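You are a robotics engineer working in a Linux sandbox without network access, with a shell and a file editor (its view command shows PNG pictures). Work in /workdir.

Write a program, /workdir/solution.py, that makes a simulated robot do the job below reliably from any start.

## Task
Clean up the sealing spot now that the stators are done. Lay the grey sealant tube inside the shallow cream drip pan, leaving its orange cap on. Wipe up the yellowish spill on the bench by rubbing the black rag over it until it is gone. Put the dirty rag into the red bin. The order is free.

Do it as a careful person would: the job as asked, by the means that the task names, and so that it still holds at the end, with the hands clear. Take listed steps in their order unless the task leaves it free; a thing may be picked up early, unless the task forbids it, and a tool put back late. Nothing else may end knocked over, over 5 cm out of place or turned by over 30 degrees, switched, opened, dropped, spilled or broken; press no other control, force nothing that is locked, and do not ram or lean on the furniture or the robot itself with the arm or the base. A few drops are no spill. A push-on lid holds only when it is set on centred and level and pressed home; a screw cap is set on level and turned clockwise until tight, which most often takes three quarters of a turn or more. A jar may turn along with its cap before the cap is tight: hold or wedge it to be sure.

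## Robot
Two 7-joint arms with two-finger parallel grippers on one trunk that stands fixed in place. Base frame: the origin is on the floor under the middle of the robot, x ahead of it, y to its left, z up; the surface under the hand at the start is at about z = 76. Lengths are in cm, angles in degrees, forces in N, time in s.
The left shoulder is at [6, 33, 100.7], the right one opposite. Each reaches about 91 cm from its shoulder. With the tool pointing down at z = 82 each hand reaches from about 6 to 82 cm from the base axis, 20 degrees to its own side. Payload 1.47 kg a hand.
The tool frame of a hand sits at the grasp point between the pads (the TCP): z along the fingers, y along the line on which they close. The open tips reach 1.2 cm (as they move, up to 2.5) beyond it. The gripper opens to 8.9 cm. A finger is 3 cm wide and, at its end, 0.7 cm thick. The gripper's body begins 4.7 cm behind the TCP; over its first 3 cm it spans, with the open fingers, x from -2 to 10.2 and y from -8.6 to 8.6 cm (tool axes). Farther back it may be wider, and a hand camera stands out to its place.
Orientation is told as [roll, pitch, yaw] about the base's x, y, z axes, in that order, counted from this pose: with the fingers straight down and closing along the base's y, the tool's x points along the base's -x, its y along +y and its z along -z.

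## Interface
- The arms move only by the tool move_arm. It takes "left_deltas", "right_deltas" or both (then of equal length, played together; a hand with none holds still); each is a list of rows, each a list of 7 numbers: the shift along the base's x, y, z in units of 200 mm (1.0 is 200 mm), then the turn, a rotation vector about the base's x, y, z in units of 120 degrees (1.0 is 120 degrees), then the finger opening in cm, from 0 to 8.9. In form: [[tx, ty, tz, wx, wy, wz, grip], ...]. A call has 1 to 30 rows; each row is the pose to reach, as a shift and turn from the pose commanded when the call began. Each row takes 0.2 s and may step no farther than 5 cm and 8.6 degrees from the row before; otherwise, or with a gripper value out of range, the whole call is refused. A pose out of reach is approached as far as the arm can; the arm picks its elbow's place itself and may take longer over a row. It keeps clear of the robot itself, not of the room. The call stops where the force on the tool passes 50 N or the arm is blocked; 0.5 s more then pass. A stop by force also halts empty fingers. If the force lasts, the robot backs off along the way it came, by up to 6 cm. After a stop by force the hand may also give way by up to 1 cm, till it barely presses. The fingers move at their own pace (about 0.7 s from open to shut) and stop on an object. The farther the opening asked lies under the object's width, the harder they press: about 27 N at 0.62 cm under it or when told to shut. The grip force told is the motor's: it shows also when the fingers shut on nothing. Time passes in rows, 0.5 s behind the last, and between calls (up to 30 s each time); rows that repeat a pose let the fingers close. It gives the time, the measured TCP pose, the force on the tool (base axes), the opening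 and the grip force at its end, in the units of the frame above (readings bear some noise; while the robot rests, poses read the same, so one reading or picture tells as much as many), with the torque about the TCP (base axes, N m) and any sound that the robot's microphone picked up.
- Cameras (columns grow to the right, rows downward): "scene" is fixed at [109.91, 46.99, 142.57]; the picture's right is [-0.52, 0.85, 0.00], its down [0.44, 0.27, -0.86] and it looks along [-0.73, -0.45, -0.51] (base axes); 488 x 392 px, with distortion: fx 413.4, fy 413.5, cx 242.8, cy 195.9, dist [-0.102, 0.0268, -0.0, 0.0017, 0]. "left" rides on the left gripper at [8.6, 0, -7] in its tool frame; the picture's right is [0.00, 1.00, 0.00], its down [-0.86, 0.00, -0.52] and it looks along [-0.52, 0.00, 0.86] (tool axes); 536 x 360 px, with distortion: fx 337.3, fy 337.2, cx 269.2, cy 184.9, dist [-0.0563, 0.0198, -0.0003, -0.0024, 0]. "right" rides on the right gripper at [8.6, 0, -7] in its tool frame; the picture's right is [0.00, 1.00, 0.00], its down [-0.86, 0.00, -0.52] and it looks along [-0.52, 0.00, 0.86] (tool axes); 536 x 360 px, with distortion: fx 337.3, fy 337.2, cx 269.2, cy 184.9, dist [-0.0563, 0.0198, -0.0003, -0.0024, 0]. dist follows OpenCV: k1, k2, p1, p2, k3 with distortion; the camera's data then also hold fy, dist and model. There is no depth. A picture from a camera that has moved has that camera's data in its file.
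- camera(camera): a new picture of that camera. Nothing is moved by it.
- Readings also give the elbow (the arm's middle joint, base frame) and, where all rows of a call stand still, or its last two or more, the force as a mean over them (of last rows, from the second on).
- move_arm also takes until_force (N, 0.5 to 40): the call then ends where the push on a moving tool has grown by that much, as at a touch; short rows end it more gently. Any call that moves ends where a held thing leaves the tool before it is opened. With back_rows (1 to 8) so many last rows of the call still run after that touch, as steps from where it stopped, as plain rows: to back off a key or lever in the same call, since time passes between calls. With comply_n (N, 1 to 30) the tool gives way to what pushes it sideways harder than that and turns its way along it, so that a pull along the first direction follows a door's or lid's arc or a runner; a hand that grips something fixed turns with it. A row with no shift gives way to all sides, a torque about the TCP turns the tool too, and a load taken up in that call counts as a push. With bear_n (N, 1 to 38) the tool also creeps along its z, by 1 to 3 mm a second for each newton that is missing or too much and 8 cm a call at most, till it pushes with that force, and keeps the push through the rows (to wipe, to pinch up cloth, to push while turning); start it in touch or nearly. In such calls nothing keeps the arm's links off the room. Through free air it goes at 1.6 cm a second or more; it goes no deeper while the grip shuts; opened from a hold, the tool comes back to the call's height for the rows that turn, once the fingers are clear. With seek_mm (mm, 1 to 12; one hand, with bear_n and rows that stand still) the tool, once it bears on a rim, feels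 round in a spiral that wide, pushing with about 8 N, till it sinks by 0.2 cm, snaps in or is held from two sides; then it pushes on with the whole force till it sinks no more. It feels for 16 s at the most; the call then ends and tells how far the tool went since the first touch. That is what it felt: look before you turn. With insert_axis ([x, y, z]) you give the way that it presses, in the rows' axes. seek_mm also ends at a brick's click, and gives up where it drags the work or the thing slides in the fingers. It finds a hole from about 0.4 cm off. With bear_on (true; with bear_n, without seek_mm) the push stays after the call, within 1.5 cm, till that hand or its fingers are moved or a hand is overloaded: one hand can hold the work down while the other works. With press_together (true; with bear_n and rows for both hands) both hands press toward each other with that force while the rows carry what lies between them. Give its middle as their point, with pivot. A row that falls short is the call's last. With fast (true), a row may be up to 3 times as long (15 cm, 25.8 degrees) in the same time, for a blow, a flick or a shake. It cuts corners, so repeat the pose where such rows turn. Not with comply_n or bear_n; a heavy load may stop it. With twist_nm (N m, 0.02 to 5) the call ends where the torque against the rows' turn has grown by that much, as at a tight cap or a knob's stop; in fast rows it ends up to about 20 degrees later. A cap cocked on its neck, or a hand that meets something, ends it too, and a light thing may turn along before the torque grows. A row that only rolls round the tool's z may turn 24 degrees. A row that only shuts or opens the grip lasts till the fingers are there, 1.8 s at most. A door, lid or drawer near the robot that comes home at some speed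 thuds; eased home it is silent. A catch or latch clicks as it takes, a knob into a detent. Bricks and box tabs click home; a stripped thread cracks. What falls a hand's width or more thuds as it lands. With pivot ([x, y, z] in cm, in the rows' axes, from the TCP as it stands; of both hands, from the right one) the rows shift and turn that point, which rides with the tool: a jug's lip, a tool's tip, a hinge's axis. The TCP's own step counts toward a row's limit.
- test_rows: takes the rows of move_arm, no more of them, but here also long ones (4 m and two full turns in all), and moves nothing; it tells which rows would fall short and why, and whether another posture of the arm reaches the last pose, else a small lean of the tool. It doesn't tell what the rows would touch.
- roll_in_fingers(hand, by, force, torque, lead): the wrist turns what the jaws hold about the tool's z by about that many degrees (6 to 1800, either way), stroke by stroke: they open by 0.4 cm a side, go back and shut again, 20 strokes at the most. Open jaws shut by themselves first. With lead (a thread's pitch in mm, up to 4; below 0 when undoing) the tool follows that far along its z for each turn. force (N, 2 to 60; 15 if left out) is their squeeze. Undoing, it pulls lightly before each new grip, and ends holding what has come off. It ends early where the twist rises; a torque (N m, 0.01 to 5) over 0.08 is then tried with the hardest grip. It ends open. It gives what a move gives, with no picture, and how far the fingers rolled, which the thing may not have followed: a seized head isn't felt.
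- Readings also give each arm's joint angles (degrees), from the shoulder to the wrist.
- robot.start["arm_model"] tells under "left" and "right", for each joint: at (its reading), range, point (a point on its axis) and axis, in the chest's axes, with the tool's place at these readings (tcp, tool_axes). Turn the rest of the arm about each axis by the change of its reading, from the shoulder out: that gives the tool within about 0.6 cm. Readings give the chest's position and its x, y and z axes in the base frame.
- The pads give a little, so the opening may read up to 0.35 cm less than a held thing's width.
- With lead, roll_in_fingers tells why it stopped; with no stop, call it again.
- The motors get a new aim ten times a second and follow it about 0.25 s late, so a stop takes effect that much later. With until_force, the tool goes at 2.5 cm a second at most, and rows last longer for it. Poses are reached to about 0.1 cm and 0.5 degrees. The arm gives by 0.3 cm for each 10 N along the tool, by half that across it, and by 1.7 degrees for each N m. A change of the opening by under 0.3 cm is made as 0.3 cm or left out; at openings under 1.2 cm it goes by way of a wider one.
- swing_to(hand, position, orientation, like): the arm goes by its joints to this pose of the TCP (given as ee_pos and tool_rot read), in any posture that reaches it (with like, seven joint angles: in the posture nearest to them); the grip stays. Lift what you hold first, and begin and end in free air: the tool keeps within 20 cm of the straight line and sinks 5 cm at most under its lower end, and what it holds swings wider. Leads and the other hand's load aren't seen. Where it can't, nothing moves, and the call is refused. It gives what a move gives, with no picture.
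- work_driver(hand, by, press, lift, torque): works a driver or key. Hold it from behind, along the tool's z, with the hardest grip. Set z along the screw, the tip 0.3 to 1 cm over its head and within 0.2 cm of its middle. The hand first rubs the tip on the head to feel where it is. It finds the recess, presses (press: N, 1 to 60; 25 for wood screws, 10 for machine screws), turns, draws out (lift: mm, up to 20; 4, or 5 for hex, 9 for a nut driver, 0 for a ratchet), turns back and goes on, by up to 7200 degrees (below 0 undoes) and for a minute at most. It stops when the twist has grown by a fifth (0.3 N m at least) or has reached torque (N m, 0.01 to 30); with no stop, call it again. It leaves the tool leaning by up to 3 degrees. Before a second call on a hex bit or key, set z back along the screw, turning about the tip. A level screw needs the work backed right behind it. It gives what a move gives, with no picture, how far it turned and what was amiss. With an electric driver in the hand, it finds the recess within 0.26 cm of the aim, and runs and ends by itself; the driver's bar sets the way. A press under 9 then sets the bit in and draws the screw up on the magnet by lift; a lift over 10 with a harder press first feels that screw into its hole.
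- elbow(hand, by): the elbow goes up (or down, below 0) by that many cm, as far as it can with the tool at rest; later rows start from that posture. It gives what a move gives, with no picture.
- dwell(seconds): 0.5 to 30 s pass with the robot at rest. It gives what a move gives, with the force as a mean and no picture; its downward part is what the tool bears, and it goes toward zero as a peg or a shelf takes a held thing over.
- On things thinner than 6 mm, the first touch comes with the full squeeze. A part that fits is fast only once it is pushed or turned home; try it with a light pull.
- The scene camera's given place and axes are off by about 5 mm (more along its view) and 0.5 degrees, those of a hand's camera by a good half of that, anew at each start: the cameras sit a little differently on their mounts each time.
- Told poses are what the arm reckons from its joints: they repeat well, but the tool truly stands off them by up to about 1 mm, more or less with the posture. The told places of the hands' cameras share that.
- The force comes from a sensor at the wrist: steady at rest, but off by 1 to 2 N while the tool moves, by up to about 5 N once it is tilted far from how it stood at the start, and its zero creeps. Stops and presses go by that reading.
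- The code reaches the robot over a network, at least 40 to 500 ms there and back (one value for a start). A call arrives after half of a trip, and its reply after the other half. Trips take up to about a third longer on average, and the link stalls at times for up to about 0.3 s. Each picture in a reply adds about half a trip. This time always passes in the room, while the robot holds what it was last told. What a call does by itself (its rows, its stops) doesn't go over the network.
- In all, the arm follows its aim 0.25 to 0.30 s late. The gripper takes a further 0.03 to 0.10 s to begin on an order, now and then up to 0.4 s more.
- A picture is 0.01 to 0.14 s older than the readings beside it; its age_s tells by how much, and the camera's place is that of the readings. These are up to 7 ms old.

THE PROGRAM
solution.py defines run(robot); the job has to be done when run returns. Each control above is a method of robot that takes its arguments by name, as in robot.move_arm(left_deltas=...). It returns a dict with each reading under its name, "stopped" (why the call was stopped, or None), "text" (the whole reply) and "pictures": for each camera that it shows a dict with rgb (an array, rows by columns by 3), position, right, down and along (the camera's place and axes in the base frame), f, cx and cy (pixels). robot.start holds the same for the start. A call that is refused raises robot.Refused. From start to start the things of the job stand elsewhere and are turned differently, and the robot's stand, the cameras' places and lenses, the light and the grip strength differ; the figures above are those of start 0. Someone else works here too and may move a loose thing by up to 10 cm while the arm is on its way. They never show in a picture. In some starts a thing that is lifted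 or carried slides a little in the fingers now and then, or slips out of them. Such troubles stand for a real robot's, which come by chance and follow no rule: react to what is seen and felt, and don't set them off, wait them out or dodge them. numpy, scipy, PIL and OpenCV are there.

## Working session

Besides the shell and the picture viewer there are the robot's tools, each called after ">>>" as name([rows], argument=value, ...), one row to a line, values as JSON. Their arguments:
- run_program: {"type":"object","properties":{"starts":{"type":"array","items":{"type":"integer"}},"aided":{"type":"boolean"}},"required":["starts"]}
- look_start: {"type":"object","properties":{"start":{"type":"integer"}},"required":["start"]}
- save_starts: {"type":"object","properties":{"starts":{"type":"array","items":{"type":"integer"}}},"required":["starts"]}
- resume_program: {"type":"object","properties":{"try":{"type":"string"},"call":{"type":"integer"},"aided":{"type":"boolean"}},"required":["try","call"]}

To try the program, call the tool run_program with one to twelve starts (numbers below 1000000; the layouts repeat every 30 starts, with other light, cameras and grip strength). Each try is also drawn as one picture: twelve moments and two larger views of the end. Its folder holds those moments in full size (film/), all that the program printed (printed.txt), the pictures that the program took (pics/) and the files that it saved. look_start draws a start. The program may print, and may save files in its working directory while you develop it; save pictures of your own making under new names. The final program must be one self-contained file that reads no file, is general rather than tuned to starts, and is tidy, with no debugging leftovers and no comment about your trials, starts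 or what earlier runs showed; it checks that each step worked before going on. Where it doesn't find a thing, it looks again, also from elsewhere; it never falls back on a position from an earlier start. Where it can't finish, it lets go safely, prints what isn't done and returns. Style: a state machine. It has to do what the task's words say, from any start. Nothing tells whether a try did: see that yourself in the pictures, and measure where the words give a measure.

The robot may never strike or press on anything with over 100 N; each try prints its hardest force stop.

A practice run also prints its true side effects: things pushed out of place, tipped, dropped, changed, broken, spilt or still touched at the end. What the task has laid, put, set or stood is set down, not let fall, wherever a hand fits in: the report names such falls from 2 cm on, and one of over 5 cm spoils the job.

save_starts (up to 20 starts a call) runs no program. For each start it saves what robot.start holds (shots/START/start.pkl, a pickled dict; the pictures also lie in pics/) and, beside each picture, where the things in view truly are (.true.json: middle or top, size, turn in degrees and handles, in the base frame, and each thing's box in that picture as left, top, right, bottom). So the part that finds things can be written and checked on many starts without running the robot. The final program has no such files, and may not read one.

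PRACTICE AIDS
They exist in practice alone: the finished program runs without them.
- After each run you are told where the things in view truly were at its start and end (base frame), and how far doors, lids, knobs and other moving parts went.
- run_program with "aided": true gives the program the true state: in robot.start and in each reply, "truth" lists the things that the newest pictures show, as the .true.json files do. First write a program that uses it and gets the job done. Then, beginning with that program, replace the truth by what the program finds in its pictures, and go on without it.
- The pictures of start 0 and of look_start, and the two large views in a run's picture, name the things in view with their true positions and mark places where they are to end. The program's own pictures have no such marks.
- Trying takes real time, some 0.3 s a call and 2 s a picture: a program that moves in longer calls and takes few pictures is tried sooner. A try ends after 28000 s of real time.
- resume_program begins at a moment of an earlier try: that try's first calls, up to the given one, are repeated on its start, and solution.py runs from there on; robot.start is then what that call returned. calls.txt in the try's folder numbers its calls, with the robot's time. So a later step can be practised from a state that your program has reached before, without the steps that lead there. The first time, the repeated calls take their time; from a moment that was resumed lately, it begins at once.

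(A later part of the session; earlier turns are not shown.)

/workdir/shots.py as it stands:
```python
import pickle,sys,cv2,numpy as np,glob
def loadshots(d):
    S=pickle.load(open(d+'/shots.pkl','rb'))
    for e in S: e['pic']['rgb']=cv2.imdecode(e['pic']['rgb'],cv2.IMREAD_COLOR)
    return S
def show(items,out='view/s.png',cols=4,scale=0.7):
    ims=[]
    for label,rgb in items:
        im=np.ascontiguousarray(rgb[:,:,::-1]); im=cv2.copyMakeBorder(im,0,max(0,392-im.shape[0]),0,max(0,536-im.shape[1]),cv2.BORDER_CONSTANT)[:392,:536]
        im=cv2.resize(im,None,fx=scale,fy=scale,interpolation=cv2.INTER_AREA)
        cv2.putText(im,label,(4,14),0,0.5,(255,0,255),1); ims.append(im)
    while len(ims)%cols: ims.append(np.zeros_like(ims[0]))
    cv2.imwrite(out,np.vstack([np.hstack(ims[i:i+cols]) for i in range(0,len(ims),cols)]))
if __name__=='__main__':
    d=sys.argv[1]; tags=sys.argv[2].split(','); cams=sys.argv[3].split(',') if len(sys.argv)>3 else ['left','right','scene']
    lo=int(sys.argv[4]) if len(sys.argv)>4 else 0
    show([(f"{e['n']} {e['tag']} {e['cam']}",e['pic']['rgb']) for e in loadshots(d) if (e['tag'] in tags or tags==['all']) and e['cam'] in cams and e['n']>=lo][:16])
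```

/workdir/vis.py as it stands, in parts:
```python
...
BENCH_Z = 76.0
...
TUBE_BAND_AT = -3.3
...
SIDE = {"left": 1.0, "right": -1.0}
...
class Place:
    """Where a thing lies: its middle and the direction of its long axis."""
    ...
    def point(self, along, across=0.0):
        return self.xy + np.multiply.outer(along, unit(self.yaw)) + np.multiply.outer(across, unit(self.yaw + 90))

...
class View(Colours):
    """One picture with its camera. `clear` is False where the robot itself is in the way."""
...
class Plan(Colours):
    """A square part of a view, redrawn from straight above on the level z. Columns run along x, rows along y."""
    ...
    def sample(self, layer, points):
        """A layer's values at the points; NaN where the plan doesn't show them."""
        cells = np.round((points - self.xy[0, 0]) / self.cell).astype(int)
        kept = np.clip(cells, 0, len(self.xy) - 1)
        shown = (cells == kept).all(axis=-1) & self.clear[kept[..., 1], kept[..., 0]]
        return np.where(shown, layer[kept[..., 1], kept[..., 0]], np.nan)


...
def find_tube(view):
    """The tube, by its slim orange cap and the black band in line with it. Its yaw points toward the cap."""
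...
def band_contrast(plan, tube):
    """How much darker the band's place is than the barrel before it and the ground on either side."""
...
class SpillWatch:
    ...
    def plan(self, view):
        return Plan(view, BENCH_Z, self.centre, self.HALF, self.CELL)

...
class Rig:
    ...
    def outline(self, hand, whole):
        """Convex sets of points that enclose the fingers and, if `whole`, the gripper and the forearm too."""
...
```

View /workdir/view/s.png

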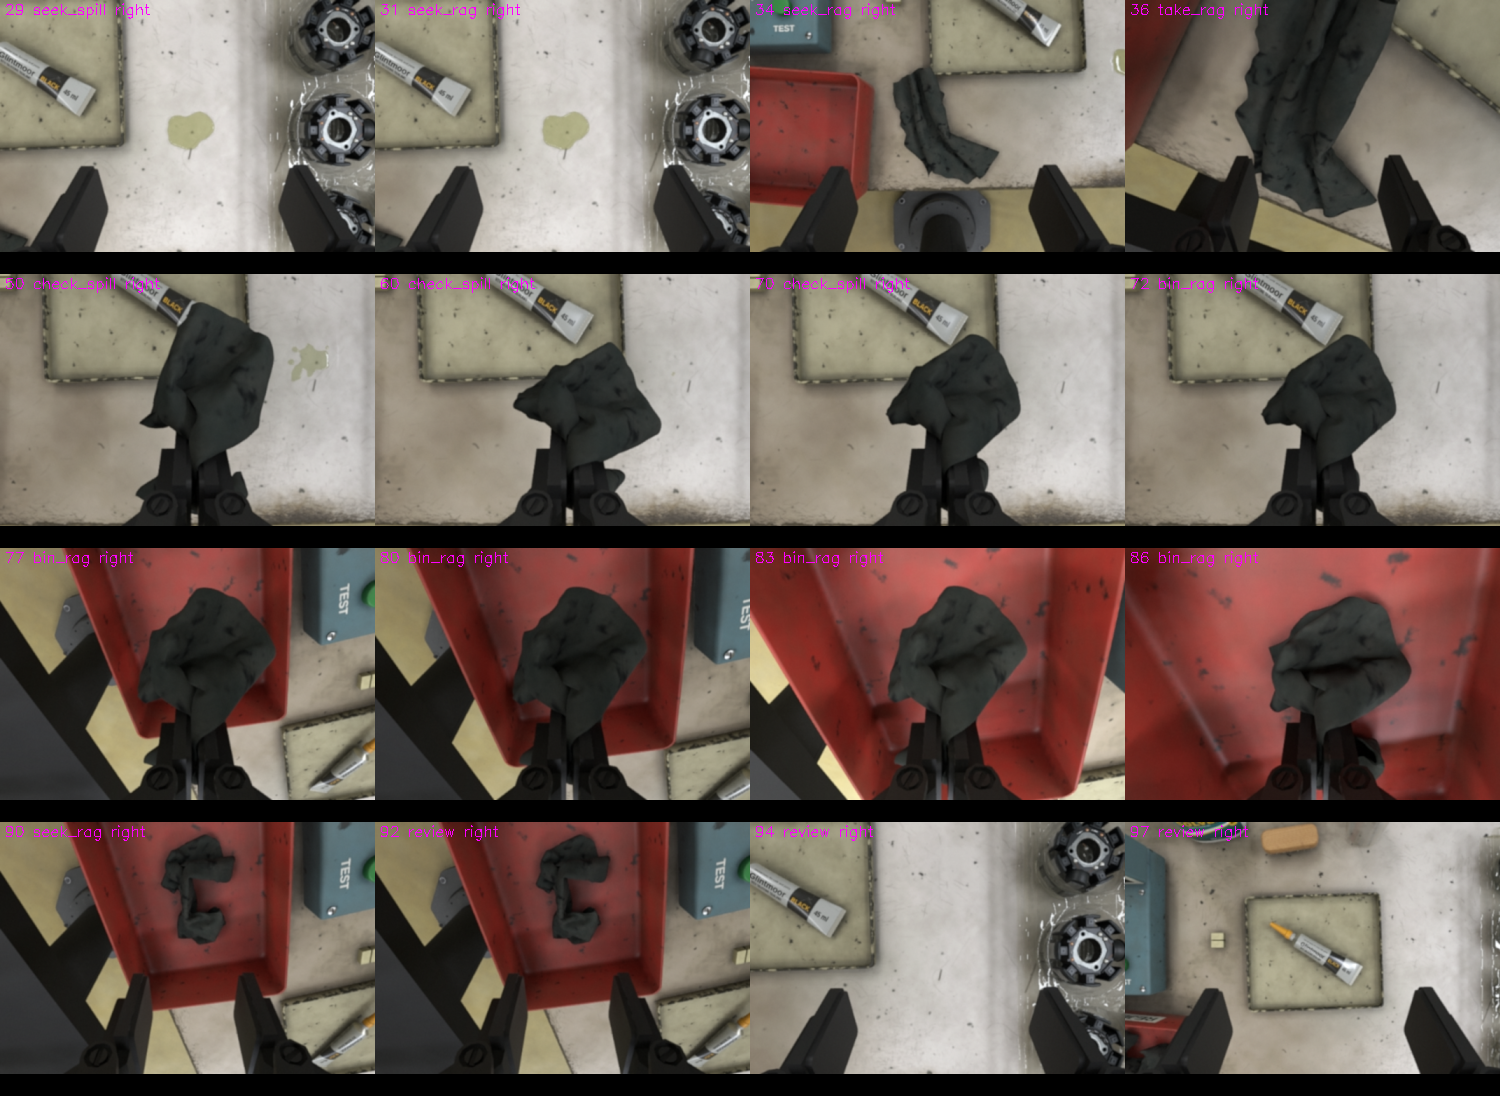

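>>> run_program(starts=[1,9,12,14,15,16,17,18])

```text
start 1: the program ran to its end; ended at 179 s after 100 calls; force stops 0; side effects: none; picture: runs/011_start1/film.png
truly, at the start (base frame, cm): sealant tube middle [49.3, -18.0, 77.2], turned 0.0 degrees; drip pan middle [67.7, -9.0, 76.8], turned -89.0 degrees; rag middle [50.0, 1.9, 76.9], its own corners [[42.1, 3.0, 76.1], [43.3, -6.1, 76.6], [58.6, 2.8, 77.0], [56.6, 8.3, 76.0]], 59% lying open; reject bin middle [47.1, 24.8, 79.7], turned 85.0 degrees; test button middle [66.0, 22.0, 81.4], slid to -0.0 (shut 0.0, open 0.4); nozzle cap middle [56.1, -18.0, 77.8], turned 0.0 degrees; sealed stator middle [49.0, -45.3, 80.2], turned 157.0 degrees
truly, at the end (base frame, cm): sealant tube middle [67.7, -9.0, 77.5], turned 57.0 degrees; drip pan middle [67.7, -9.0, 76.8], turned -89.0 degrees; rag middle [48.3, 25.0, 77.6], its own corners [[44.1, 23.9, 76.6], [45.4, 19.6, 76.4], [53.5, 22.3, 76.8], [50.3, 29.8, 76.4]], 27% lying open; reject bin middle [47.1, 24.8, 79.7], turned 85.0 degrees; nozzle cap middle [71.5, -3.3, 78.1], turned 57.0 degrees; rubber stamp middle [46.0, 69.0, 79.9], turned -86.0 degrees; solvent spray trigger middle [90.0, 12.1, 98.5], turned to -0.0 degrees (shut 0.0, open 20.0); grooved block middle [70.0, 8.0, 76.5], turned -90.0 degrees; pad of batch slips middle [47.5, 54.0, 76.4], turned -86.0 degrees; parts brush middle [87.0, -5.0, 77.7], turned -82.0 degrees; solvent spray middle [90.5, 8.5, 89.5], turned -82.0 degrees; wash beaker middle [90.0, -18.0, 80.7], turned -90.0 degrees; test button middle [66.0, 22.0, 81.4], slid to -0.0 (shut 0.0, open 0.4); ink pad middle [63.5, 66.5, 76.8], turned -90.0 degrees; marker pen middle [62.0, 53.5, 76.9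], turned -8.0 degrees; tester power switch middle [70.8, 27.0, 82.2], turned to -0.0 degrees (shut 0.0, open 50.0)
truly, parts that move: test button slides from 0 (shut) to 4 (open) mm: -0 at the start, -0 to -0 on the way, -0 at the end; solvent spray trigger turns from 0 (shut) to 20 (open) degrees: -0 at the start, -0 to -0 on the way, -0 at the end; tester power switch turns from 0 (shut) to 50 (open) degrees: -0 at the start, -0 to -0 on the way, -0 at the end; tester lid turns from 0 (shut) to 95 (open) degrees: -0 at the start, -0 to -0 on the way, -0 at the end; contact pad slides from 0 (shut) to 3 (open) mm: -0 at the start, -0 to -0 on the way, -0 at the end; tool drawer slides from 0 (shut) to 300 (open) mm: 0 at the start, 0 to 0 on the way, 0 at the end
Done: laying the tube in the drip pan
Done: wiping up the spill
Done: putting the rag into the red bin
visits {'SEEK_TUBE': 2, 'SEEK_RAG': 2, 'WIPE': 3, 'CHECK_SPILL': 3} t 177.9

start 9: the program ran to its end; ended at 172 s after 98 calls; force stops 0; side effects: none; picture: runs/011_start9/film.png
truly, at the start (base frame, cm): sealant tube middle [39.3, -23.0, 77.2], turned 0.0 degrees; drip pan middle [57.7, -14.0, 76.8], turned -89.0 degrees; rag middle [40.0, -3.1, 76.9], its own corners [[32.1, -2.0, 76.1], [33.3, -11.1, 76.6], [48.6, -2.2, 77.0], [46.6, 3.3, 76.0]], 59% lying open; reject bin middle [38.7, 17.6, 79.7], turned 94.0 degrees; nozzle cap middle [46.1, -23.0, 77.8], turned 0.0 degrees; test button middle [56.0, 17.0, 81.4], slid to -0.0 (shut 0.0, open 0.4); grooved block middle [60.0, 3.0, 76.5], turned -90.0 degrees; sealed stator middle [39.0, -50.2, 80.2], turned 157.0 degrees; tester power switch middle [60.8, 22.0, 82.2], turned to -0.0 degrees (shut 0.0, open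 50.0); bare stator middle [50.0, -50.4, 80.2], turned -90.0 degrees; bare stator middle [38.8, -50.6, 77.4], turned -109.0 degrees; bare stator middle [49.8, -50.6, 77.4], turned -58.0 degrees; tester lid middle [59.2, 31.5, 84.7], turned to -0.0 degrees (shut 0.0, open 95.0); contact pad middle [59.5, 31.5, 83.7], slid to -0.0 (shut 0.0, open 0.3); solvent spray middle [80.5, 3.5, 89.5], turned -82.0 degrees; insulation tester middle [63.0, 26.0, 82.7], turned -90.0 degrees
truly, at the end (base frame, cm): sealant tube middle [57.8, -13.7, 77.5], turned 58.0 degrees; drip pan middle [57.7, -14.0, 76.8], turned -89.0 degrees; rag middle [39.1, 17.7, 77.5], its own corners [[34.7, 15.4, 76.4], [35.0, 12.4, 76.4], [45.8, 18.3, 76.4], [39.8, 23.1, 76.4]], 33% lying open; reject bin middle [38.7, 17.6, 79.7], turned 94.0 degrees; nozzle cap middle [61.4, -7.8, 78.1], turned 58.0 degrees; rubber stamp middle [36.0, 64.0, 79.9], turned -86.0 degrees; solvent spray trigger middle [80.0, 7.1, 98.5], turned to -0.0 degrees (shut 0.0, open 20.0); grooved block middle [60.0, 3.0, 76.5], turned -90.0 degrees; pad of batch slips middle [37.5, 49.0, 76.4], turned -86.0 degrees; ink pad middle [53.5, 61.5, 76.8], turned -90.0 degrees; parts brush middle [77.0, -10.0, 77.7], turned -82.0 degrees; solvent spray middle [80.5, 3.5, 89.5], turned -82.0 degrees; wash beaker middle [80.0, -23.0, 80.7], turned -90.0 degrees; marker pen middle [52.0, 48.5, 76.9], turned -8.0 degrees; test button middle [56.0, 17.0, 81.4], slid to -0.0 (shut 0.0, open 0.4); tester power switch middle [60.8, 22.0, 82.2], turned to -0.0 degrees (shut 0.0, open 50.0)
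truly, parts that move: test button slides from 0 (shut) to 4 (open) mm: -0 at the start, -0 to -0 on the way, -0 at the end; tester power switch turns from 0 (shut) to 50 (open) degrees: -0 at the start, -0 to -0 on the way, -0 at the end; tester lid turns from 0 (shut) to 95 (open) degrees: -0 at the start, -0 to -0 on the way, -0 at the end; contact pad slides from 0 (shut) to 3 (open) mm: -0 at the start, -0 to -0 on the way, -0 at the end; solvent spray trigger turns from 0 (shut) to 20 (open) degrees: -0 at the start, -0 to -0 on the way, -0 at the end
Done: laying the tube in the drip pan
Done: wiping up the spill
Done: putting the rag into the red bin
visits {'SEEK_TUBE': 2, 'SEEK_RAG': 2, 'WIPE': 3, 'CHECK_SPILL': 3} t 171.0

start 12: the program ran to its end; ended at 168 s after 102 calls; force stops 0; side effects: none; picture: runs/011_start12/film.png
truly, at the start (base frame, cm): sealant tube middle [44.3, -18.0, 77.2], turned 0.0 degrees; drip pan middle [62.8, -9.0, 76.8], turned -88.0 degrees; rag middle [45.0, 1.9, 76.9], its own corners [[37.1, 3.0, 76.1], [38.3, -6.1, 76.6], [53.6, 2.8, 77.0], [51.6, 8.3, 76.0]], 59% lying open; reject bin middle [44.2, 32.4, 79.7], turned 83.0 degrees; test button middle [61.0, 22.0, 81.4], slid to -0.0 (shut 0.0, open 0.4); nozzle cap middle [51.1, -18.0, 77.8], turned 0.0 degrees; grooved block middle [65.0, 8.0, 76.5], turned -90.0 degrees; tester power switch middle [65.8, 27.0, 82.2], turned to -0.0 degrees (shut 0.0, open 50.0); sealed stator middle [44.0, -45.2, 80.2], turned 157.0 degrees; tester lid middle [64.2, 36.5, 84.7], turned to -0.0 degrees (shut 0.0, open 95.0)
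truly, at the end (base frame, cm): sealant tube middle [62.6, -8.9, 77.5], turned 58.0 degrees; drip pan middle [62.8, -9.0, 76.8], turned -88.0 degrees; rag middle [46.3, 33.5, 77.5], its own corners [[43.9, 31.3, 76.6], [44.3, 27.6, 76.4], [50.0, 31.8, 76.5], [49.1, 37.7, 76.4]], 30% lying open; reject bin middle [44.2, 32.4, 79.7], turned 83.0 degrees; nozzle cap middle [66.2, -3.0, 78.1], turned 58.0 degrees; rubber stamp middle [41.0, 69.0, 79.9], turned -86.0 degrees; solvent spray trigger middle [85.0, 12.1, 98.5], turned to -0.0 degrees (shut 0.0, open 20.0); pad of batch slips middle [42.5, 54.0, 76.4], turned -86.0 degrees; grooved block middle [65.0, 8.0, 76.5], turned -90.0 degrees; parts brush middle [82.0, -5.0, 77.7], turned -82.0 degrees; solvent spray middle [85.5, 8.5, 89.5], turned -82.0 degrees; wash beaker middle [85.0, -18.0, 80.7], turned -90.0 degrees; ink pad middle [58.5, 66.5, 76.8], turned -90.0 degrees; marker pen middle [57.0, 53.5, 76.9], turned -8.0 degrees; test button middle [61.0, 22.0, 81.4], slid to -0.0 (shut 0.0, open 0.4); tester power switch middle [65.8, 27.0, 82.2], turned to -0.0 degrees (shut 0.0, open 50.0)
truly, parts that move: test button slides from 0 (shut) to 4 (open) mm: -0 at the start, -0 to -0 on the way, -0 at the end; tester power switch turns from 0 (shut) to 50 (open) degrees: -0 at the start, -0 to -0 on the way, -0 at the end; tester lid turns from 0 (shut) to 95 (open) degrees: -0 at the start, -0 to -0 on the way, -0 at the end; solvent spray trigger turns from 0 (shut) to 20 (open) degrees: -0 at the start, -0 to -0 on the way, -0 at the end; contact pad slides from 0 (shut) to 3 (open) mm: -0 at the start, -0 to -0 on the way, -0 at the end; tool drawer slides from 0 (shut) to 300 (open) mm: 0 at the start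, 0 to 0 on the way, 0 at the end
Done: laying the tube in the drip pan
Done: wiping up the spill
Done: putting the rag into the red bin
visits {'SEEK_TUBE': 2, 'SEEK_RAG': 2, 'WIPE': 3, 'CHECK_SPILL': 3} t 167.4

start 14: the program ran to its end; ended at 155 s after 98 calls; force stops 0; side effects: none; picture: runs/011_start14/film.png
truly, at the start (base frame, cm): sealant tube middle [44.3, -23.0, 77.2], turned 0.0 degrees; drip pan middle [62.7, -14.0, 76.8], turned -89.0 degrees; rag middle [45.0, -3.1, 76.9], its own corners [[37.1, -2.0, 76.1], [38.3, -11.1, 76.6], [53.6, -2.2, 77.0], [51.6, 3.3, 76.0]], 59% lying open; reject bin middle [42.2, 22.2, 79.7], turned 91.0 degrees; test button middle [61.0, 17.0, 81.4], slid to -0.0 (shut 0.0, open 0.4); tester power switch middle [65.8, 22.0, 82.2], turned to -0.0 degrees (shut 0.0, open 50.0); nozzle cap middle [51.1, -23.0, 77.8], turned 0.0 degrees; grooved block middle [65.0, 3.0, 76.5], turned -90.0 degrees; tester lid middle [64.2, 31.5, 84.7], turned to -0.0 degrees (shut 0.0, open 95.0); contact pad middle [64.5, 31.5, 83.7], slid to -0.0 (shut 0.0, open 0.3)
truly, at the end (base frame, cm): sealant tube middle [63.1, -14.0, 77.5], turned 57.0 degrees; drip pan middle [62.8, -14.0, 76.8], turned -88.0 degrees; rag middle [42.5, 22.4, 77.7], its own corners [[39.5, 19.4, 77.4], [40.5, 16.8, 76.4], [48.8, 22.8, 76.6], [42.6, 27.5, 76.4]], 27% lying open; reject bin middle [42.2, 22.2, 79.7], turned 91.0 degrees; nozzle cap middle [66.8, -8.2, 78.1], turned 57.0 degrees; rubber stamp middle [41.0, 64.0, 79.9], turned -86.0 degrees; solvent spray trigger middle [85.0, 7.1, 98.5], turned to -0.0 degrees (shut 0.0, open 20.0); grooved block middle [65.0, 3.0, 76.5], turned -90.0 degrees; pad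 of batch slips middle [42.5, 49.0, 76.4], turned -86.0 degrees; parts brush middle [82.0, -10.0, 77.7], turned -82.0 degrees; solvent spray middle [85.5, 3.5, 89.5], turned -82.0 degrees; wash beaker middle [85.0, -23.0, 80.7], turned -90.0 degrees; ink pad middle [58.5, 61.5, 76.8], turned -90.0 degrees; test button middle [61.0, 17.0, 81.4], slid to -0.0 (shut 0.0, open 0.4); marker pen middle [57.0, 48.5, 76.9], turned -8.0 degrees; tester power switch middle [65.8, 22.0, 82.2], turned to -0.0 degrees (shut 0.0, open 50.0)
truly, parts that move: test button slides from 0 (shut) to 4 (open) mm: -0 at the start, -0 to -0 on the way, -0 at the end; tester power switch turns from 0 (shut) to 50 (open) degrees: -0 at the start, -0 to -0 on the way, -0 at the end; tester lid turns from 0 (shut) to 95 (open) degrees: -0 at the start, -0 to -0 on the way, -0 at the end; contact pad slides from 0 (shut) to 3 (open) mm: -0 at the start, -0 to -0 on the way, -0 at the end; solvent spray trigger turns from 0 (shut) to 20 (open) degrees: -0 at the start, -0 to -0 on the way, -0 at the end
Done: laying the tube in the drip pan
Done: wiping up the spill
Done: putting the rag into the red bin
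visits {'SEEK_TUBE': 2, 'SEEK_RAG': 2, 'WIPE': 3, 'CHECK_SPILL': 3} t 154.1

start 15: the program ran to its end; ended at 186 s after 144 calls; force stops 0; side effects: none; picture: runs/011_start15/film.png
truly, at the start (base frame, cm): sealant tube middle [39.3, -18.0, 77.2], turned 0.0 degrees; drip pan middle [57.7, -9.0, 76.8], turned -89.0 degrees; rag middle [40.0, 1.9, 76.9], its own corners [[32.1, 3.0, 76.1], [33.3, -6.1, 76.6], [48.6, 2.8, 77.0], [46.6, 8.3, 76.0]], 59% lying open; reject bin middle [39.3, 22.1, 79.7], turned 83.0 degrees; nozzle cap middle [46.1, -18.0, 77.8], turned 0.0 degrees; sealed stator middle [39.0, -45.2, 80.2], turned 157.0 degrees; solvent spray trigger middle [80.0, 12.1, 98.5], turned to -0.0 degrees (shut 0.0, open 20.0); bare stator middle [50.0, -45.4, 80.2], turned -90.0 degrees; test button middle [56.0, 22.0, 81.4], slid to -0.0 (shut 0.0, open 0.4); bare stator middle [38.8, -45.6, 77.4], turned -109.0 degrees; bare stator middle [49.8, -45.6, 77.4], turned -58.0 degrees; tester power switch middle [60.8, 27.0, 82.2], turned to -0.0 degrees (shut 0.0, open 50.0); grooved block middle [60.0, 8.0, 76.5], turned -90.0 degrees; bare stator middle [61.0, -45.5, 80.2], turned 160.0 degrees; tester lid middle [59.2, 36.5, 84.7], turned to -0.0 degrees (shut 0.0, open 95.0); sealed stator middle [39.0, -57.5, 80.2], turned -62.0 degrees
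truly, at the end (base frame, cm): sealant tube middle [58.1, -8.5, 77.5], turned 58.0 degrees; drip pan middle [57.7, -9.0, 76.8], turned -89.0 degrees; rag middle [40.3, 21.5, 77.7], its own corners [[37.2, 16.1, 76.5], [40.7, 15.3, 76.4], [44.8, 25.4, 76.4], [39.7, 26.4, 76.4]], 30% lying open; reject bin middle [39.3, 22.1, 79.7], turned 83.0 degrees; nozzle cap middle [61.8, -2.7, 78.1], turned 58.0 degrees; rubber stamp middle [36.0, 69.0, 79.9], turned -86.0 degrees; pad of batch slips middle [37.5, 54.0, 76.4], turned -86.0 degrees; grooved block middle [60.0, 8.0, 76.5], turned -90.0 degrees; parts brush middle [77.0, -5.0, 77.7], turned -82.0 degrees; ink pad middle [53.5, 66.5, 76.8], turned -90.0 degrees; solvent spray middle [80.5, 8.5, 89.5], turned -82.0 degrees; marker pen middle [52.0, 53.5, 76.9], turned -8.0 degrees; wash beaker middle [80.0, -18.0, 80.7], turned -90.0 degrees; test button middle [56.0, 22.0, 81.4], slid to -0.0 (shut 0.0, open 0.4); tester lid middle [59.2, 36.5, 84.7], turned to -0.0 degrees (shut 0.0, open 95.0); contact pad middle [59.5, 36.5, 83.7], slid to -0.0 (shut 0.0, open 0.3)
truly, parts that move: solvent spray trigger turns from 0 (shut) to 20 (open) degrees: -0 at the start, -0 to -0 on the way, -0 at the end; test button slides from 0 (shut) to 4 (open) mm: -0 at the start, -0 to -0 on the way, -0 at the end; tester power switch turns from 0 (shut) to 50 (open) degrees: -0 at the start, -0 to -0 on the way, -0 at the end; tester lid turns from 0 (shut) to 95 (open) degrees: -0 at the start, -0 to -0 on the way, -0 at the end; contact pad slides from 0 (shut) to 3 (open) mm: -0 at the start, -0 to -0 on the way, -0 at the end
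TAKE_TUBE: the tube is no longer where it was
TAKE_TUBE: the tube is no longer where it was
TAKE_TUBE: the tube is no longer where it was
TAKE_TUBE: the tube is no longer where it was
Done: laying the tube in the drip pan
Done: wiping up the spill
Done: putting the rag into the red bin
visits {'SEEK_TUBE': 6, 'TAKE_TUBE': 5, 'RECOVER': 4, 'SEEK_RAG': 2, 'WIPE': 3, 'CHECK_SPILL': 3} t 184.9

start 16: the program ran to its end; ended at 70 s after 179 calls; force stops 0; side effects: none; picture: runs/011_start16/film.png
truly, at the start (base frame, cm): sealant tube middle [49.3, -13.0, 77.2], turned 0.0 degrees; drip pan middle [67.7, -4.0, 76.8], turned -89.0 degrees; rag middle [50.0, 6.9, 76.9], its own corners [[42.1, 8.0, 76.1], [43.3, -1.1, 76.6], [58.6, 7.8, 77.0], [56.6, 13.3, 76.0]], 59% lying open; reject bin middle [48.4, 31.6, 79.7], turned 94.0 degrees; sealed stator middle [49.0, -40.3, 80.2], turned 157.0 degrees; nozzle cap middle [56.1, -13.0, 77.8], turned 0.0 degrees; bare stator middle [48.8, -40.6, 77.4], turned -109.0 degrees
truly, at the end (base frame, cm): sealant tube middle [67.9, -3.8, 77.5], turned 58.0 degrees; drip pan middle [67.7, -4.0, 76.8], turned -89.0 degrees; rag middle [50.0, 6.9, 76.9], its own corners [[42.1, 8.0, 76.1], [43.3, -1.1, 76.6], [58.6, 7.8, 77.0], [56.6, 13.3, 76.0]], 59% lying open; reject bin middle [48.4, 31.6, 79.7], turned 94.0 degrees; nozzle cap middle [71.6, 2.0, 78.1], turned 58.0 degrees; grooved block middle [70.0, 13.0, 76.5], turned -90.0 degrees; parts brush middle [87.0, 0.0, 77.7], turned -82.0 degrees; wash beaker middle [90.0, -13.0, 80.7], turned -90.0 degrees; solvent spray middle [90.5, 13.5, 89.5], turned -82.0 degrees; solvent spray trigger middle [90.0, 17.1, 98.5], turned to -0.0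 degrees (shut 0.0, open 20.0); test button middle [66.0, 27.0, 81.4], slid to -0.0 (shut 0.0, open 0.4); rubber stamp middle [46.0, 74.0, 79.9], turned -86.0 degrees; pad of batch slips middle [47.5, 59.0, 76.4], turned -86.0 degrees; tester power switch middle [70.8, 32.0, 82.2], turned to -0.0 degrees (shut 0.0, open 50.0); bare stator middle [71.0, -40.5, 80.2], turned 160.0 degrees; bare stator middle [60.0, -40.4, 80.2], turned -90.0 degrees
truly, parts that move: solvent spray trigger turns from 0 (shut) to 20 (open) degrees: -0 at the start, -0 to -0 on the way, -0 at the end; test button slides from 0 (shut) to 4 (open) mm: -0 at the start, -0 to -0 on the way, -0 at the end; tester power switch turns from 0 (shut) to 50 (open) degrees: -0 at the start, -0 to -0 on the way, -0 at the end
SEEK_TUBE: can't find the tube and the pan
SEEK_TUBE: can't find the tube and the pan
SEEK_TUBE: can't find the tube and the pan
SEEK_TUBE: can't find the tube and the pan
SEEK_TUBE: can't find the tube and the pan
SEEK_TUBE: can't find the tube and the pan
SEEK_SPILL: can't find the spill
SEEK_SPILL: can't find the spill
SEEK_SPILL: can't find the spill
SEEK_SPILL: can't find the spill
SEEK_SPILL: can't find the spill
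SEEK_SPILL: can't find the spill
SEEK_RAG: can't find the rag
SEEK_RAG: can't find the rag
SEEK_RAG: can't find the rag
SEEK_RAG: can't find the rag
SEEK_RAG: can't find the rag
SEEK_RAG: can't find the rag
FINISH: the right hand did not get to [ 69.  -3. 104.]
NOT done: laying the tube in the drip pan
NOT done: wiping up the spill
NOT done: putting the rag into the red bin
visits {'SEEK_TUBE': 7, 'RECOVER': 18, 'SEEK_SPILL': 6, 'SEEK_RAG': 6} t 70.5

start 17: the program ran to its end; ended at 164 s after 100 calls; force stops 0; side effects: none; picture: runs/011_start17/film.png
truly, at the start (base frame, cm): sealant tube middle [49.3, -23.0, 77.2], turned 0.0 degrees; drip pan middle [67.7, -14.0, 76.8], turned -89.0 degrees; rag middle [50.0, -3.1, 76.9], its own corners [[42.1, -2.0, 76.1], [43.3, -11.1, 76.6], [58.6, -2.2, 77.0], [56.6, 3.3, 76.0]], 59% lying open; reject bin middle [48.0, 25.1, 79.7], turned -86.0 degrees; nozzle cap middle [56.1, -23.0, 77.8], turned 0.0 degrees; test button middle [66.0, 17.0, 81.4], slid to -0.0 (shut 0.0, open 0.4)
truly, at the end (base frame, cm): sealant tube middle [67.8, -13.4, 77.5], turned 57.0 degrees; drip pan middle [67.7, -14.0, 76.8], turned -89.0 degrees; rag middle [47.2, 25.8, 77.4], its own corners [[45.4, 20.7, 76.5], [47.5, 18.3, 76.4], [52.1, 32.9, 76.9], [44.3, 33.0, 76.6]], 34% lying open; reject bin middle [48.0, 25.1, 79.7], turned -86.0 degrees; nozzle cap middle [71.5, -7.7, 78.1], turned 57.0 degrees; rubber stamp middle [46.0, 64.0, 79.9], turned -86.0 degrees; solvent spray trigger middle [90.0, 7.1, 98.5], turned to -0.0 degrees (shut 0.0, open 20.0); grooved block middle [70.0, 3.0, 76.5], turned -90.0 degrees; parts brush middle [87.0, -10.0, 77.7], turned -82.0 degrees; pad of batch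 slips middle [47.5, 49.0, 76.4], turned -86.0 degrees; solvent spray middle [90.5, 3.5, 89.5], turned -82.0 degrees; wash beaker middle [90.0, -23.0, 80.7], turned -90.0 degrees; test button middle [66.0, 17.0, 81.4], slid to -0.0 (shut 0.0, open 0.4); ink pad middle [63.5, 61.5, 76.8], turned -90.0 degrees; tester power switch middle [70.8, 22.0, 82.2], turned to -0.0 degrees (shut 0.0, open 50.0); marker pen middle [62.0, 48.5, 76.9], turned -8.0 degrees
truly, parts that move: test button slides from 0 (shut) to 4 (open) mm: -0 at the start, -0 to -0 on the way, -0 at the end; solvent spray trigger turns from 0 (shut) to 20 (open) degrees: -0 at the start, -0 to -0 on the way, -0 at the end; tester power switch turns from 0 (shut) to 50 (open) degrees: -0 at the start, -0 to -0 on the way, -0 at the end; tester lid turns from 0 (shut) to 95 (open) degrees: -0 at the start, -0 to -0 on the way, -0 at the end; contact pad slides from 0 (shut) to 3 (open) mm: -0 at the start, -0 to -0 on the way, -0 at the end; tool drawer slides from 0 (shut) to 300 (open) mm: 0 at the start, 0 to 0 on the way, 0 at the end
Done: laying the tube in the drip pan
Done: wiping up the spill
Done: putting the rag into the red bin
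visits {'SEEK_TUBE': 2, 'SEEK_RAG': 2, 'WIPE': 3, 'CHECK_SPILL': 3} t 162.7

start 18: the program ran to its end; ended at 160 s after 100 calls; force stops 0; side effects: none; picture: runs/011_start18/film.png
truly, at the start (base frame, cm): sealant tube middle [44.3, -18.0, 77.2], turned 0.0 degrees; drip pan middle [62.7, -9.0, 76.8], turned -89.0 degrees; rag middle [45.0, 1.9, 76.9], its own corners [[37.1, 3.0, 76.1], [38.3, -6.1, 76.6], [53.6, 2.8, 77.0], [51.6, 8.3, 76.0]], 59% lying open; reject bin middle [42.2, 25.5, 79.7], turned 84.0 degrees; sealed stator middle [44.0, -45.3, 80.2], turned 157.0 degrees; bare stator middle [43.8, -45.6, 77.4], turned -109.0 degrees; bare stator middle [55.0, -45.4, 80.2], turned -90.0 degrees; nozzle cap middle [51.1, -18.0, 77.8], turned 0.0 degrees; bare stator middle [54.8, -45.6, 77.4], turned -58.0 degrees; sealed stator middle [44.0, -57.5, 80.2], turned -62.0 degrees; bare stator middle [66.0, -45.5, 80.2], turned 160.0 degrees; bare stator middle [43.8, -57.6, 77.4], turned 28.0 degrees; sealed stator middle [54.9, -57.4, 80.2], turned -28.0 degrees; bare stator middle [65.8, -45.5, 77.4], turned -7.0 degrees; bare stator middle [54.8, -57.6, 77.4], turned 79.0 degrees; test button middle [61.0, 22.0, 81.4], slid to -0.0 (shut 0.0, open 0.4)
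truly, at the end (base frame, cm): sealant tube middle [62.7, -8.9, 77.5], turned 58.0 degrees; drip pan middle [62.7, -9.0, 76.8], turned -89.0 degrees; rag middle [43.3, 26.2, 77.6], its own corners [[38.9, 26.0, 76.9], [40.0, 20.4, 76.4], [46.8, 24.3, 76.6], [46.2, 30.1, 76.4]], 30% lying open; reject bin middle [42.2, 25.5, 79.7], turned 84.0 degrees; nozzle cap middle [66.4, -3.1, 78.1], turned 58.0 degrees; rubber stamp middle [41.0, 69.0, 79.9], turned -86.0 degrees; solvent spray trigger middle [85.0, 12.1, 98.5], turned to -0.0 degrees (shut 0.0, open 20.0); pad of batch slips middle [42.5, 54.0, 76.4], turned -86.0 degrees; grooved block middle [65.0, 8.0, 76.5], turned -90.0 degrees; parts brush middle [82.0, -5.0, 77.7], turned -82.0 degrees; solvent spray middle [85.5, 8.5, 89.5], turned -82.0 degrees; wash beaker middle [85.0, -18.0, 80.7], turned -90.0 degrees; ink pad middle [58.5, 66.5, 76.8], turned -90.0 degrees; marker pen middle [57.0, 53.5, 76.9], turned -8.0 degrees; test button middle [61.0, 22.0, 81.4], slid to -0.0 (shut 0.0, open 0.4); tester power switch middle [65.8, 27.0, 82.2], turned to -0.0 degrees (shut 0.0, open 50.0)
truly, parts that move: test button slides from 0 (shut) to 4 (open) mm: -0 at the start, -0 to -0 on the way, -0 at the end; solvent spray trigger turns from 0 (shut) to 20 (open) degrees: -0 at the start, -0 to -0 on the way, -0 at the end; tester power switch turns from 0 (shut) to 50 (open) degrees: -0 at the start, -0 to -0 on the way, -0 at the end; tester lid turns from 0 (shut) to 95 (open) degrees: -0 at the start, -0 to -0 on the way, -0 at the end; contact pad slides from 0 (shut) to 3 (open) mm: -0 at the start, -0 to -0 on the way, -0 at the end; tool drawer slides from 0 (shut) to 300 (open) mm: 0 at the start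, 0 to 0 on the way, 0 at the end
Done: laying the tube in the drip pan
Done: wiping up the spill
Done: putting the rag into the red bin
visits {'SEEK_TUBE': 2, 'SEEK_RAG': 2, 'WIPE': 3, 'CHECK_SPILL': 3} t 159.4
```

```bash
cd /workdir && sed -n 14,36p runs/011_start16/log.txt | cut -c1-330; tail -4 runs/011_start16/log.txt | cut -c1-500; echo; grep -v "test_rows" runs/011_start15/log.txt | sed -n 4,22p | cut -c1-130; grep -h "^TAKE_TUBE\|^LAY" runs/011_start15/log.txt | cut -c1-50; python3 shots.py runs/011_start15 take_tube right
```

```text
    15 move_arm r 3  t 18.4 [50.8, -13.1, 82.8] [0, 0, 178] F [0.1, -0.1, -0.5] w 2.73 23.6 j [26, 15, -2, 122, 1, 43, 26]  
    17 move_arm r 9  t 21.1 [68.7, -2.6, 82.9] [0, 0, -124] F [0.3, 0.0, -0.6] w 2.73 23.5 j [22, 56, 8, 55, -7, 69, -27]  
    19 move_arm r 10 {'until_force': 3.0} t 23.8 [68.8, -2.6, 79.3] [0, 0, -124] F [-0.3, 0.2, 0.3] w 2.73 23.6 j [22, 59, 8, 56, -7, 65, -27] TOUCH 
    21 move_arm r 3  t 25.4 [68.8, -2.6, 79.3] [0, 0, -124] F [-0.1, 0.2, 0.2] w 4.52 0.1 j [22, 59, 8, 57, -7, 65, -27]  
    22 move_arm r 7  t 27.8 [68.5, -2.7, 96.0] [0, 0, -124] F [0.1, -0.5, 0.0] w 4.52 0.0 j [26, 64, 2, 20, -2, 96, -30]  
SEEK_TUBE tube (67.9,-3.9,56) pan (67.9,-3.9,-89) rag (49.7,6.2,35) bin None spill (60.2,-24.2,-75) pinch None res None clean 0
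    23 test_rows right hand would fall short: row 1 (row 1: joint 4 at its end (1 is at the shoulder); short by 10.6 cm and 54.0 degrees; another posture of the arm re
    24 test_rows right hand would fall short: row 1 (row 1: joint 4 at its end (1 is at the shoulder); short by 26.4 cm and 58.0 degrees; another posture of the arm re
    25 test_rows right hand would fall short: row 1 (row 1: joint 4 at its end (1 is at the shoulder); short by 24.3 cm and 58.0 degrees; another posture of the arm re
    26 test_rows right hand would fall short: row 1 (row 1: joint 4 at its end (1 is at the shoulder); short by 37.2 cm and 60.0 degrees; another posture of the arm re
    27 test_rows right hand would fall short: row 1 (row 1: joint 4 at its end (1 is at the shoulder); short by 13.2 cm and 57.0 degrees; another posture of the arm re
    28 test_rows right hand would fall short: row 1 (row 1: joint 4 at its end (1 is at the shoulder); short by 30.1 cm and 60.0 degrees; another posture of the arm re
  TROUBLE Trouble("can't find the tube and the pan")
RECOVER tube (67.9,-3.9,56) pan (67.9,-3.9,-89) rag (49.7,6.2,35) bin None spill (60.2,-24.2,-75) pinch None res None clean 0
    29 dwell r 0  t 29.1 [68.5, -2.7, 95.9] [0, 0, -124] F [0.2, -0.5, -0.1] w 4.52 0.0 j [26, 64, 2, 20, -2, 96, -30]  
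    30 move_arm r 1  t 30.1 [68.5, -2.7, 95.9] [0, 0, -124] F [0.2, -0.5, 0.0] w 4.52 0.0 j [26, 64, 2, 20, -2, 96, -30]  
SEEK_TUBE tube (67.9,-3.9,56) pan (67.9,-3.9,-89) rag (49.7,6.2,35) bin None spill (60.2,-24.2,-75) pinch None res None clean 0
    31 test_rows right hand would fall short: row 1 (row 1: joint 4 at its end (1 is at the shoulder); short by 10.6 cm and 54.0 degrees; another posture of the arm re
    32 test_rows right hand would fall short: row 1 (row 1: joint 4 at its end (1 is at the shoulder); short by 26.4 cm and 58.0 degrees; another posture of the arm re
    33 test_rows right hand would fall short: row 1 (row 1: joint 4 at its end (1 is at the shoulder); short by 24.4 cm and 58.0 degrees; another posture of the arm re
    34 test_rows right hand would fall short: row 1 (row 1: joint 4 at its end (1 is at the shoulder); short by 37.2 cm and 60.0 degrees; another posture of the arm re
    35 test_rows right hand would fall short: row 1 (row 1: joint 4 at its end (1 is at the shoulder); short by 13.2 cm and 57.0 degrees; another posture of the arm re
    36 test_rows right hand would fall short: row 1 (row 1: joint 4 at its end (1 is at the shoulder); short by 30.1 cm and 60.0 degrees; another posture of the arm re
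REVIEW tube (67.9,-3.9,56) pan (67.9,-3.9,-89) rag (49.7,6.2,35) bin (48.5,31.4,95) spill (60.2,-24.2,-75) pinch None res None clean 0
FINISH tube (67.9,-3.9,56) pan (67.9,-3.9,-89) rag (49.7,6.2,35) bin (48.5,31.4,95) spill (60.2,-24.2,-75) pinch None res None clean 0
    179 move_arm r 3  t 70.5 [68.5, -2.7, 95.9] [0, 0, -124] F [0.0, -0.4, -0.1] w 4.52 0.1 j [26, 64, 2, 20, -2, 96, -30]  
  TROUBLE Trouble('the right hand did not get to [ 69.  -3. 104.]')

SEEK_TUBE tube (39.7,-17.5,-2) pan (58.1,-8.6,-89) rag (40.2,1.2,33) bin None spill (50.4,-28.7,-73) pinch None res None clean 0
    5 move_arm r 3  t 10.4 [45.1, -13.1, 107.6] [0, 31, -180] F [0.0, 0.2, 0.0] w 8.89 0.0 j [30, -27, 3, 135, -20, 47, 44]  
TAKE_TUBE tube (39.6,-17.5,-2) pan (58.0,-8.6,-89) rag (40.2,1.2,33) bin None spill (50.4,-28.7,-73) pinch None res None clean 0
    8 move_arm r 6  t 13.0 [41.2, -17.7, 88.0] [0, 0, 178] F [0.0, 0.4, 0.4] w 5.98 0.1 j [31, -9, -8, 142, -2, 46, 27]  
    10 move_arm r 2  t 14.1 [40.9, -17.8, 82.5] [0, 0, 179] F [-0.3, -0.1, -0.1] w 5.98 0.0 j [31, -2, -8, 146, 0, 36, 25]  
  TROUBLE Trouble('the tube is no longer where it was')
RECOVER tube (39.3,-17.8,-1) pan (58.0,-8.6,-89) rag (40.2,1.2,33) bin None spill (50.4,-28.7,-73) pinch None res None clean 0
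    12 dwell r 0  t 15.3 [40.8, -17.8, 82.5] [0, 0, 179] F [-0.2, 0.1, -0.2] w 5.98 0.1 j [31, -3, -8, 146, 0, 36, 25]  
    13 move_arm r 1  t 16.1 [40.8, -17.8, 82.5] [0, 0, 179] F [-0.1, 0.1, -0.1] w 5.98 0.2 j [31, -3, -8, 146, 0, 36, 25]  
    14 move_arm r 3  t 17.3 [40.8, -17.9, 92.0] [0, 0, 179] F [-0.4, 0.0, -0.1] w 5.98 0.1 j [30, -14, -7, 140, -2, 54, 26]  
SEEK_TUBE tube (39.3,-17.8,-1) pan (58.0,-8.6,-89) rag (40.2,1.2,33) bin None spill (50.4,-28.7,-73) pinch None res None clean 0
    16 move_arm r 6  t 19.1 [45.0, -13.2, 107.6] [0, 31, -180] F [-0.1, -0.4, 0.2] w 8.89 0.2 j [29, -28, 4, 136, -20, 47, 43]  
TAKE_TUBE tube (39.6,-17.6,-2) pan (58.0,-8.6,-89) rag (40.2,1.2,33) bin None spill (50.4,-28.7,-73) pinch None res None clean 0
    19 move_arm r 6  t 21.9 [41.1, -17.6, 88.0] [0, 0, 178] F [-0.2, -0.6, 0.6] w 5.98 0.0 j [31, -9, -7, 142, -1, 47, 26]  
    21 move_arm r 2  t 23.1 [40.8, -17.8, 82.5] [0, 0, 179] F [0.2, -0.2, 0.1] w 5.98 0.1 j [30, -3, -7, 146, -1, 36, 25]  
  TROUBLE Trouble('the tube is no longer where it was')
RECOVER tube (39.3,-17.8,-1) pan (58.0,-8.6,-89) rag (40.2,1.2,33) bin None spill (50.4,-28.7,-73) pinch None res None clean 0
    23 dwell r 0  t 24.3 [40.8, -17.8, 82.5] [0, 0, 179] F [-0.3, 0.2, 0.1] w 5.98 0.1 j [30, -3, -7, 147, -1, 36, 25]  
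    24 move_arm r 1  t 25.1 [40.8, -17.8, 82.5] [0, 0, 179] F [-0.2, -0.1, 0.1] w 5.98 0.1 j [30, -3, -7, 147, -1, 36, 25]  
TAKE_TUBE tube (39.6,-17.5,-2) pan (58.0,-8.6,-89)
TAKE_TUBE tube (39.6,-17.6,-2) pan (58.0,-8.6,-89)
TAKE_TUBE tube (39.7,-17.6,-2) pan (58.2,-8.6,-89)
TAKE_TUBE tube (39.6,-17.6,-2) pan (58.1,-8.9,-89)
TAKE_TUBE tube (39.6,-17.5,-2) pan (58.0,-8.6,-89)
LAY_TUBE tube (39.3,-17.8,-1) pan (58.0,-8.6,-89) 
```

View /workdir/view/s.png

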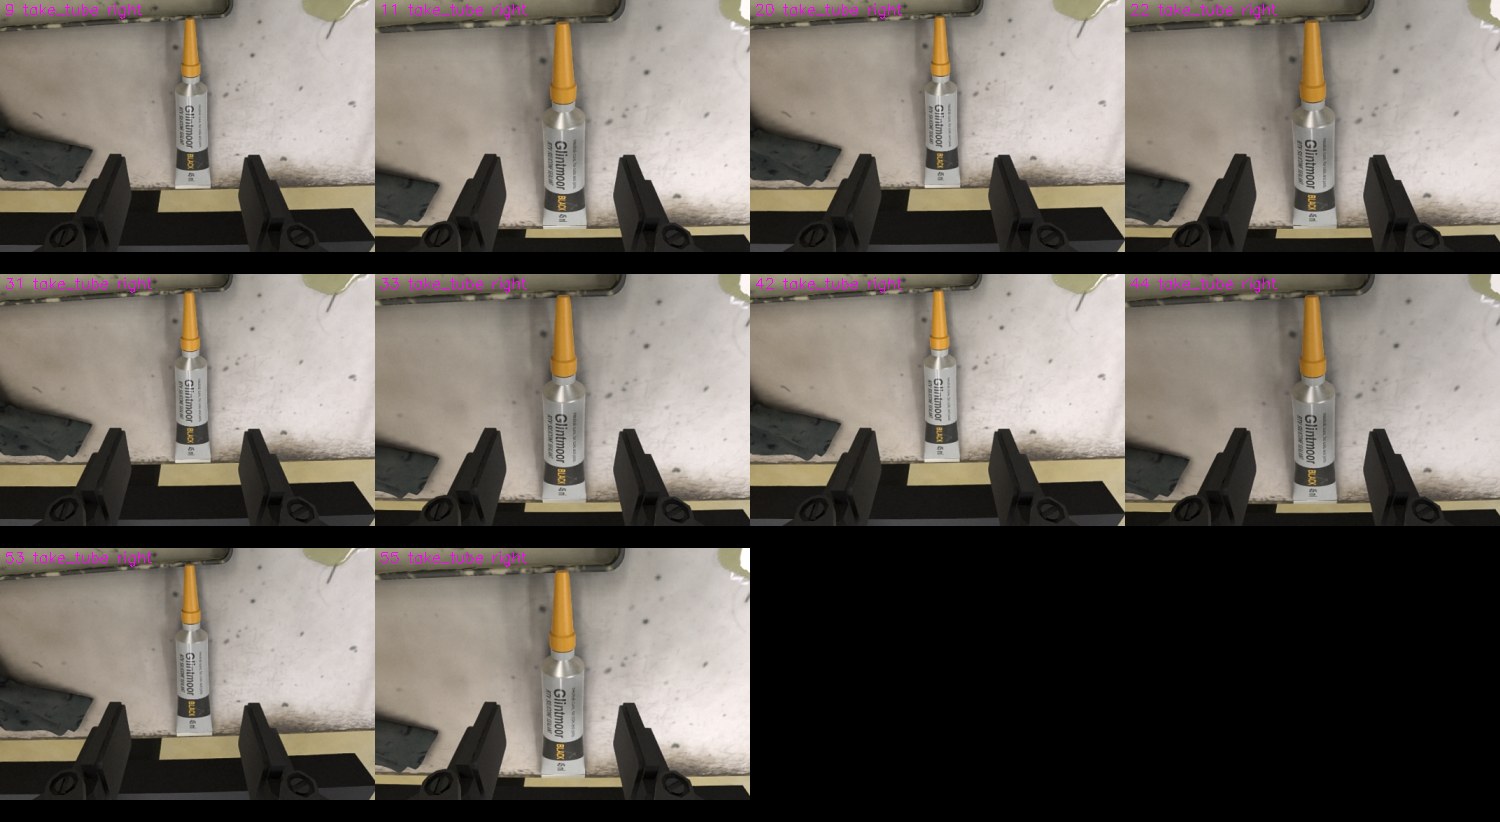

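```bash
cd /workdir && cat > offline.py <<'E'
import glob,pickle,cv2,numpy as np
import vis
from vis import *
from shots import loadshots,show
class FakeRig(Rig):
    def __init__(s,read): s.reading=read
def view_of(e):
    r=FakeRig(e['read'])
    return View(e['pic'],e['white'],[p for h in SIDE for p in r.outline(h,whole=h!=e['cam'])])
E
cat > t3.py <<'E'
from offline import *
def contrast2(plan,tube):
    def light(along, across, rank):
        values = plan.sample(plan.light, tube.point(*np.meshgrid(along, across)))
        return np.nanpercentile(values, rank) if np.isfinite(values).mean() > 0.4 else np.nan
    band_along = TUBE_BAND_AT + np.linspace(-1.1, 1.1, 7)
    band = light(band_along, np.linspace(-1.3, 1.3, 11),40)
    barrel = light(np.linspace(-0.5, 3.0, 9), np.linspace(-0.9, 0.9, 7),70)
    beside = np.fmax(light(band_along, [2.3, 2.7],50), light(band_along, [-2.3, -2.7],50))
    contrast = 1 - band / np.minimum(barrel, 1.2 * beside)
    return contrast if np.isfinite(contrast) else 0.0
for d in sorted(glob.glob('runs/01[01]_*')):
    out=[]; last=None
    for e in loadshots(d):
        if e['cam']!='right' or e['tag'] not in('prepare','seek_tube','take_tube'): continue
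        v=view_of(e); t=find_tube(v) or last; last=t
        pl=Plan(v,BENCH_Z+1.9,t.xy,12,0.15)
        out.append('%d:%.2f/%.2f/%.2f'%(e['read']['right_ee_pos'][2],band_contrast(pl,t),contrast2(pl,t),max(contrast2(pl,Place(t.point(a,b),t.yaw)) for a,b in((3,0),(-3,0),(0,3),(0,-3)))))
    print(d[5:],*out[:6])
E
python3 t3.py
```

```text
010_start3 113:0.37/0.56/0.14 107:0.43/0.63/0.09 88:0.48/0.65/0.25 82:0.23/0.48/0.21 107:0.29/0.45/0.12
011_start1 113:0.36/0.56/0.18 107:0.44/0.66/0.13 88:0.49/0.67/0.25 82:0.20/0.48/0.16 107:0.30/0.50/0.12
011_start12 113:0.39/0.56/0.13 107:0.41/0.58/0.14 87:0.49/0.67/0.21 82:0.25/0.51/0.17 107:0.30/0.48/0.14
011_start14 113:0.35/0.53/0.19 107:0.43/0.62/0.14 87:0.49/0.66/0.22 82:0.24/0.52/0.14 107:0.29/0.41/0.13
011_start15 113:0.45/0.63/0.14 107:0.46/0.66/0.12 88:0.46/0.65/0.21 82:0.18/0.53/0.17 107:0.45/0.65/0.11 87:0.42/0.63/0.19
011_start16 113:0.35/0.55/0.13 107:0.44/0.66/0.16 88:0.46/0.67/0.22 82:0.27/0.52/0.17
011_start17 113:0.29/0.46/0.24 107:0.43/0.64/0.16 88:0.54/0.68/0.25 82:0.24/0.52/0.16 107:0.32/0.50/0.12
011_start18 113:0.35/0.61/0.10 107:0.37/0.65/0.12 88:0.42/0.65/0.17 82:0.24/0.51/0.18 107:0.28/0.40/0.14
011_start9 113:0.42/0.61/0.21 107:0.45/0.69/0.13 88:0.47/0.66/0.23 82:0.25/0.55/0.21 107:0.33/0.50/0.16
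```

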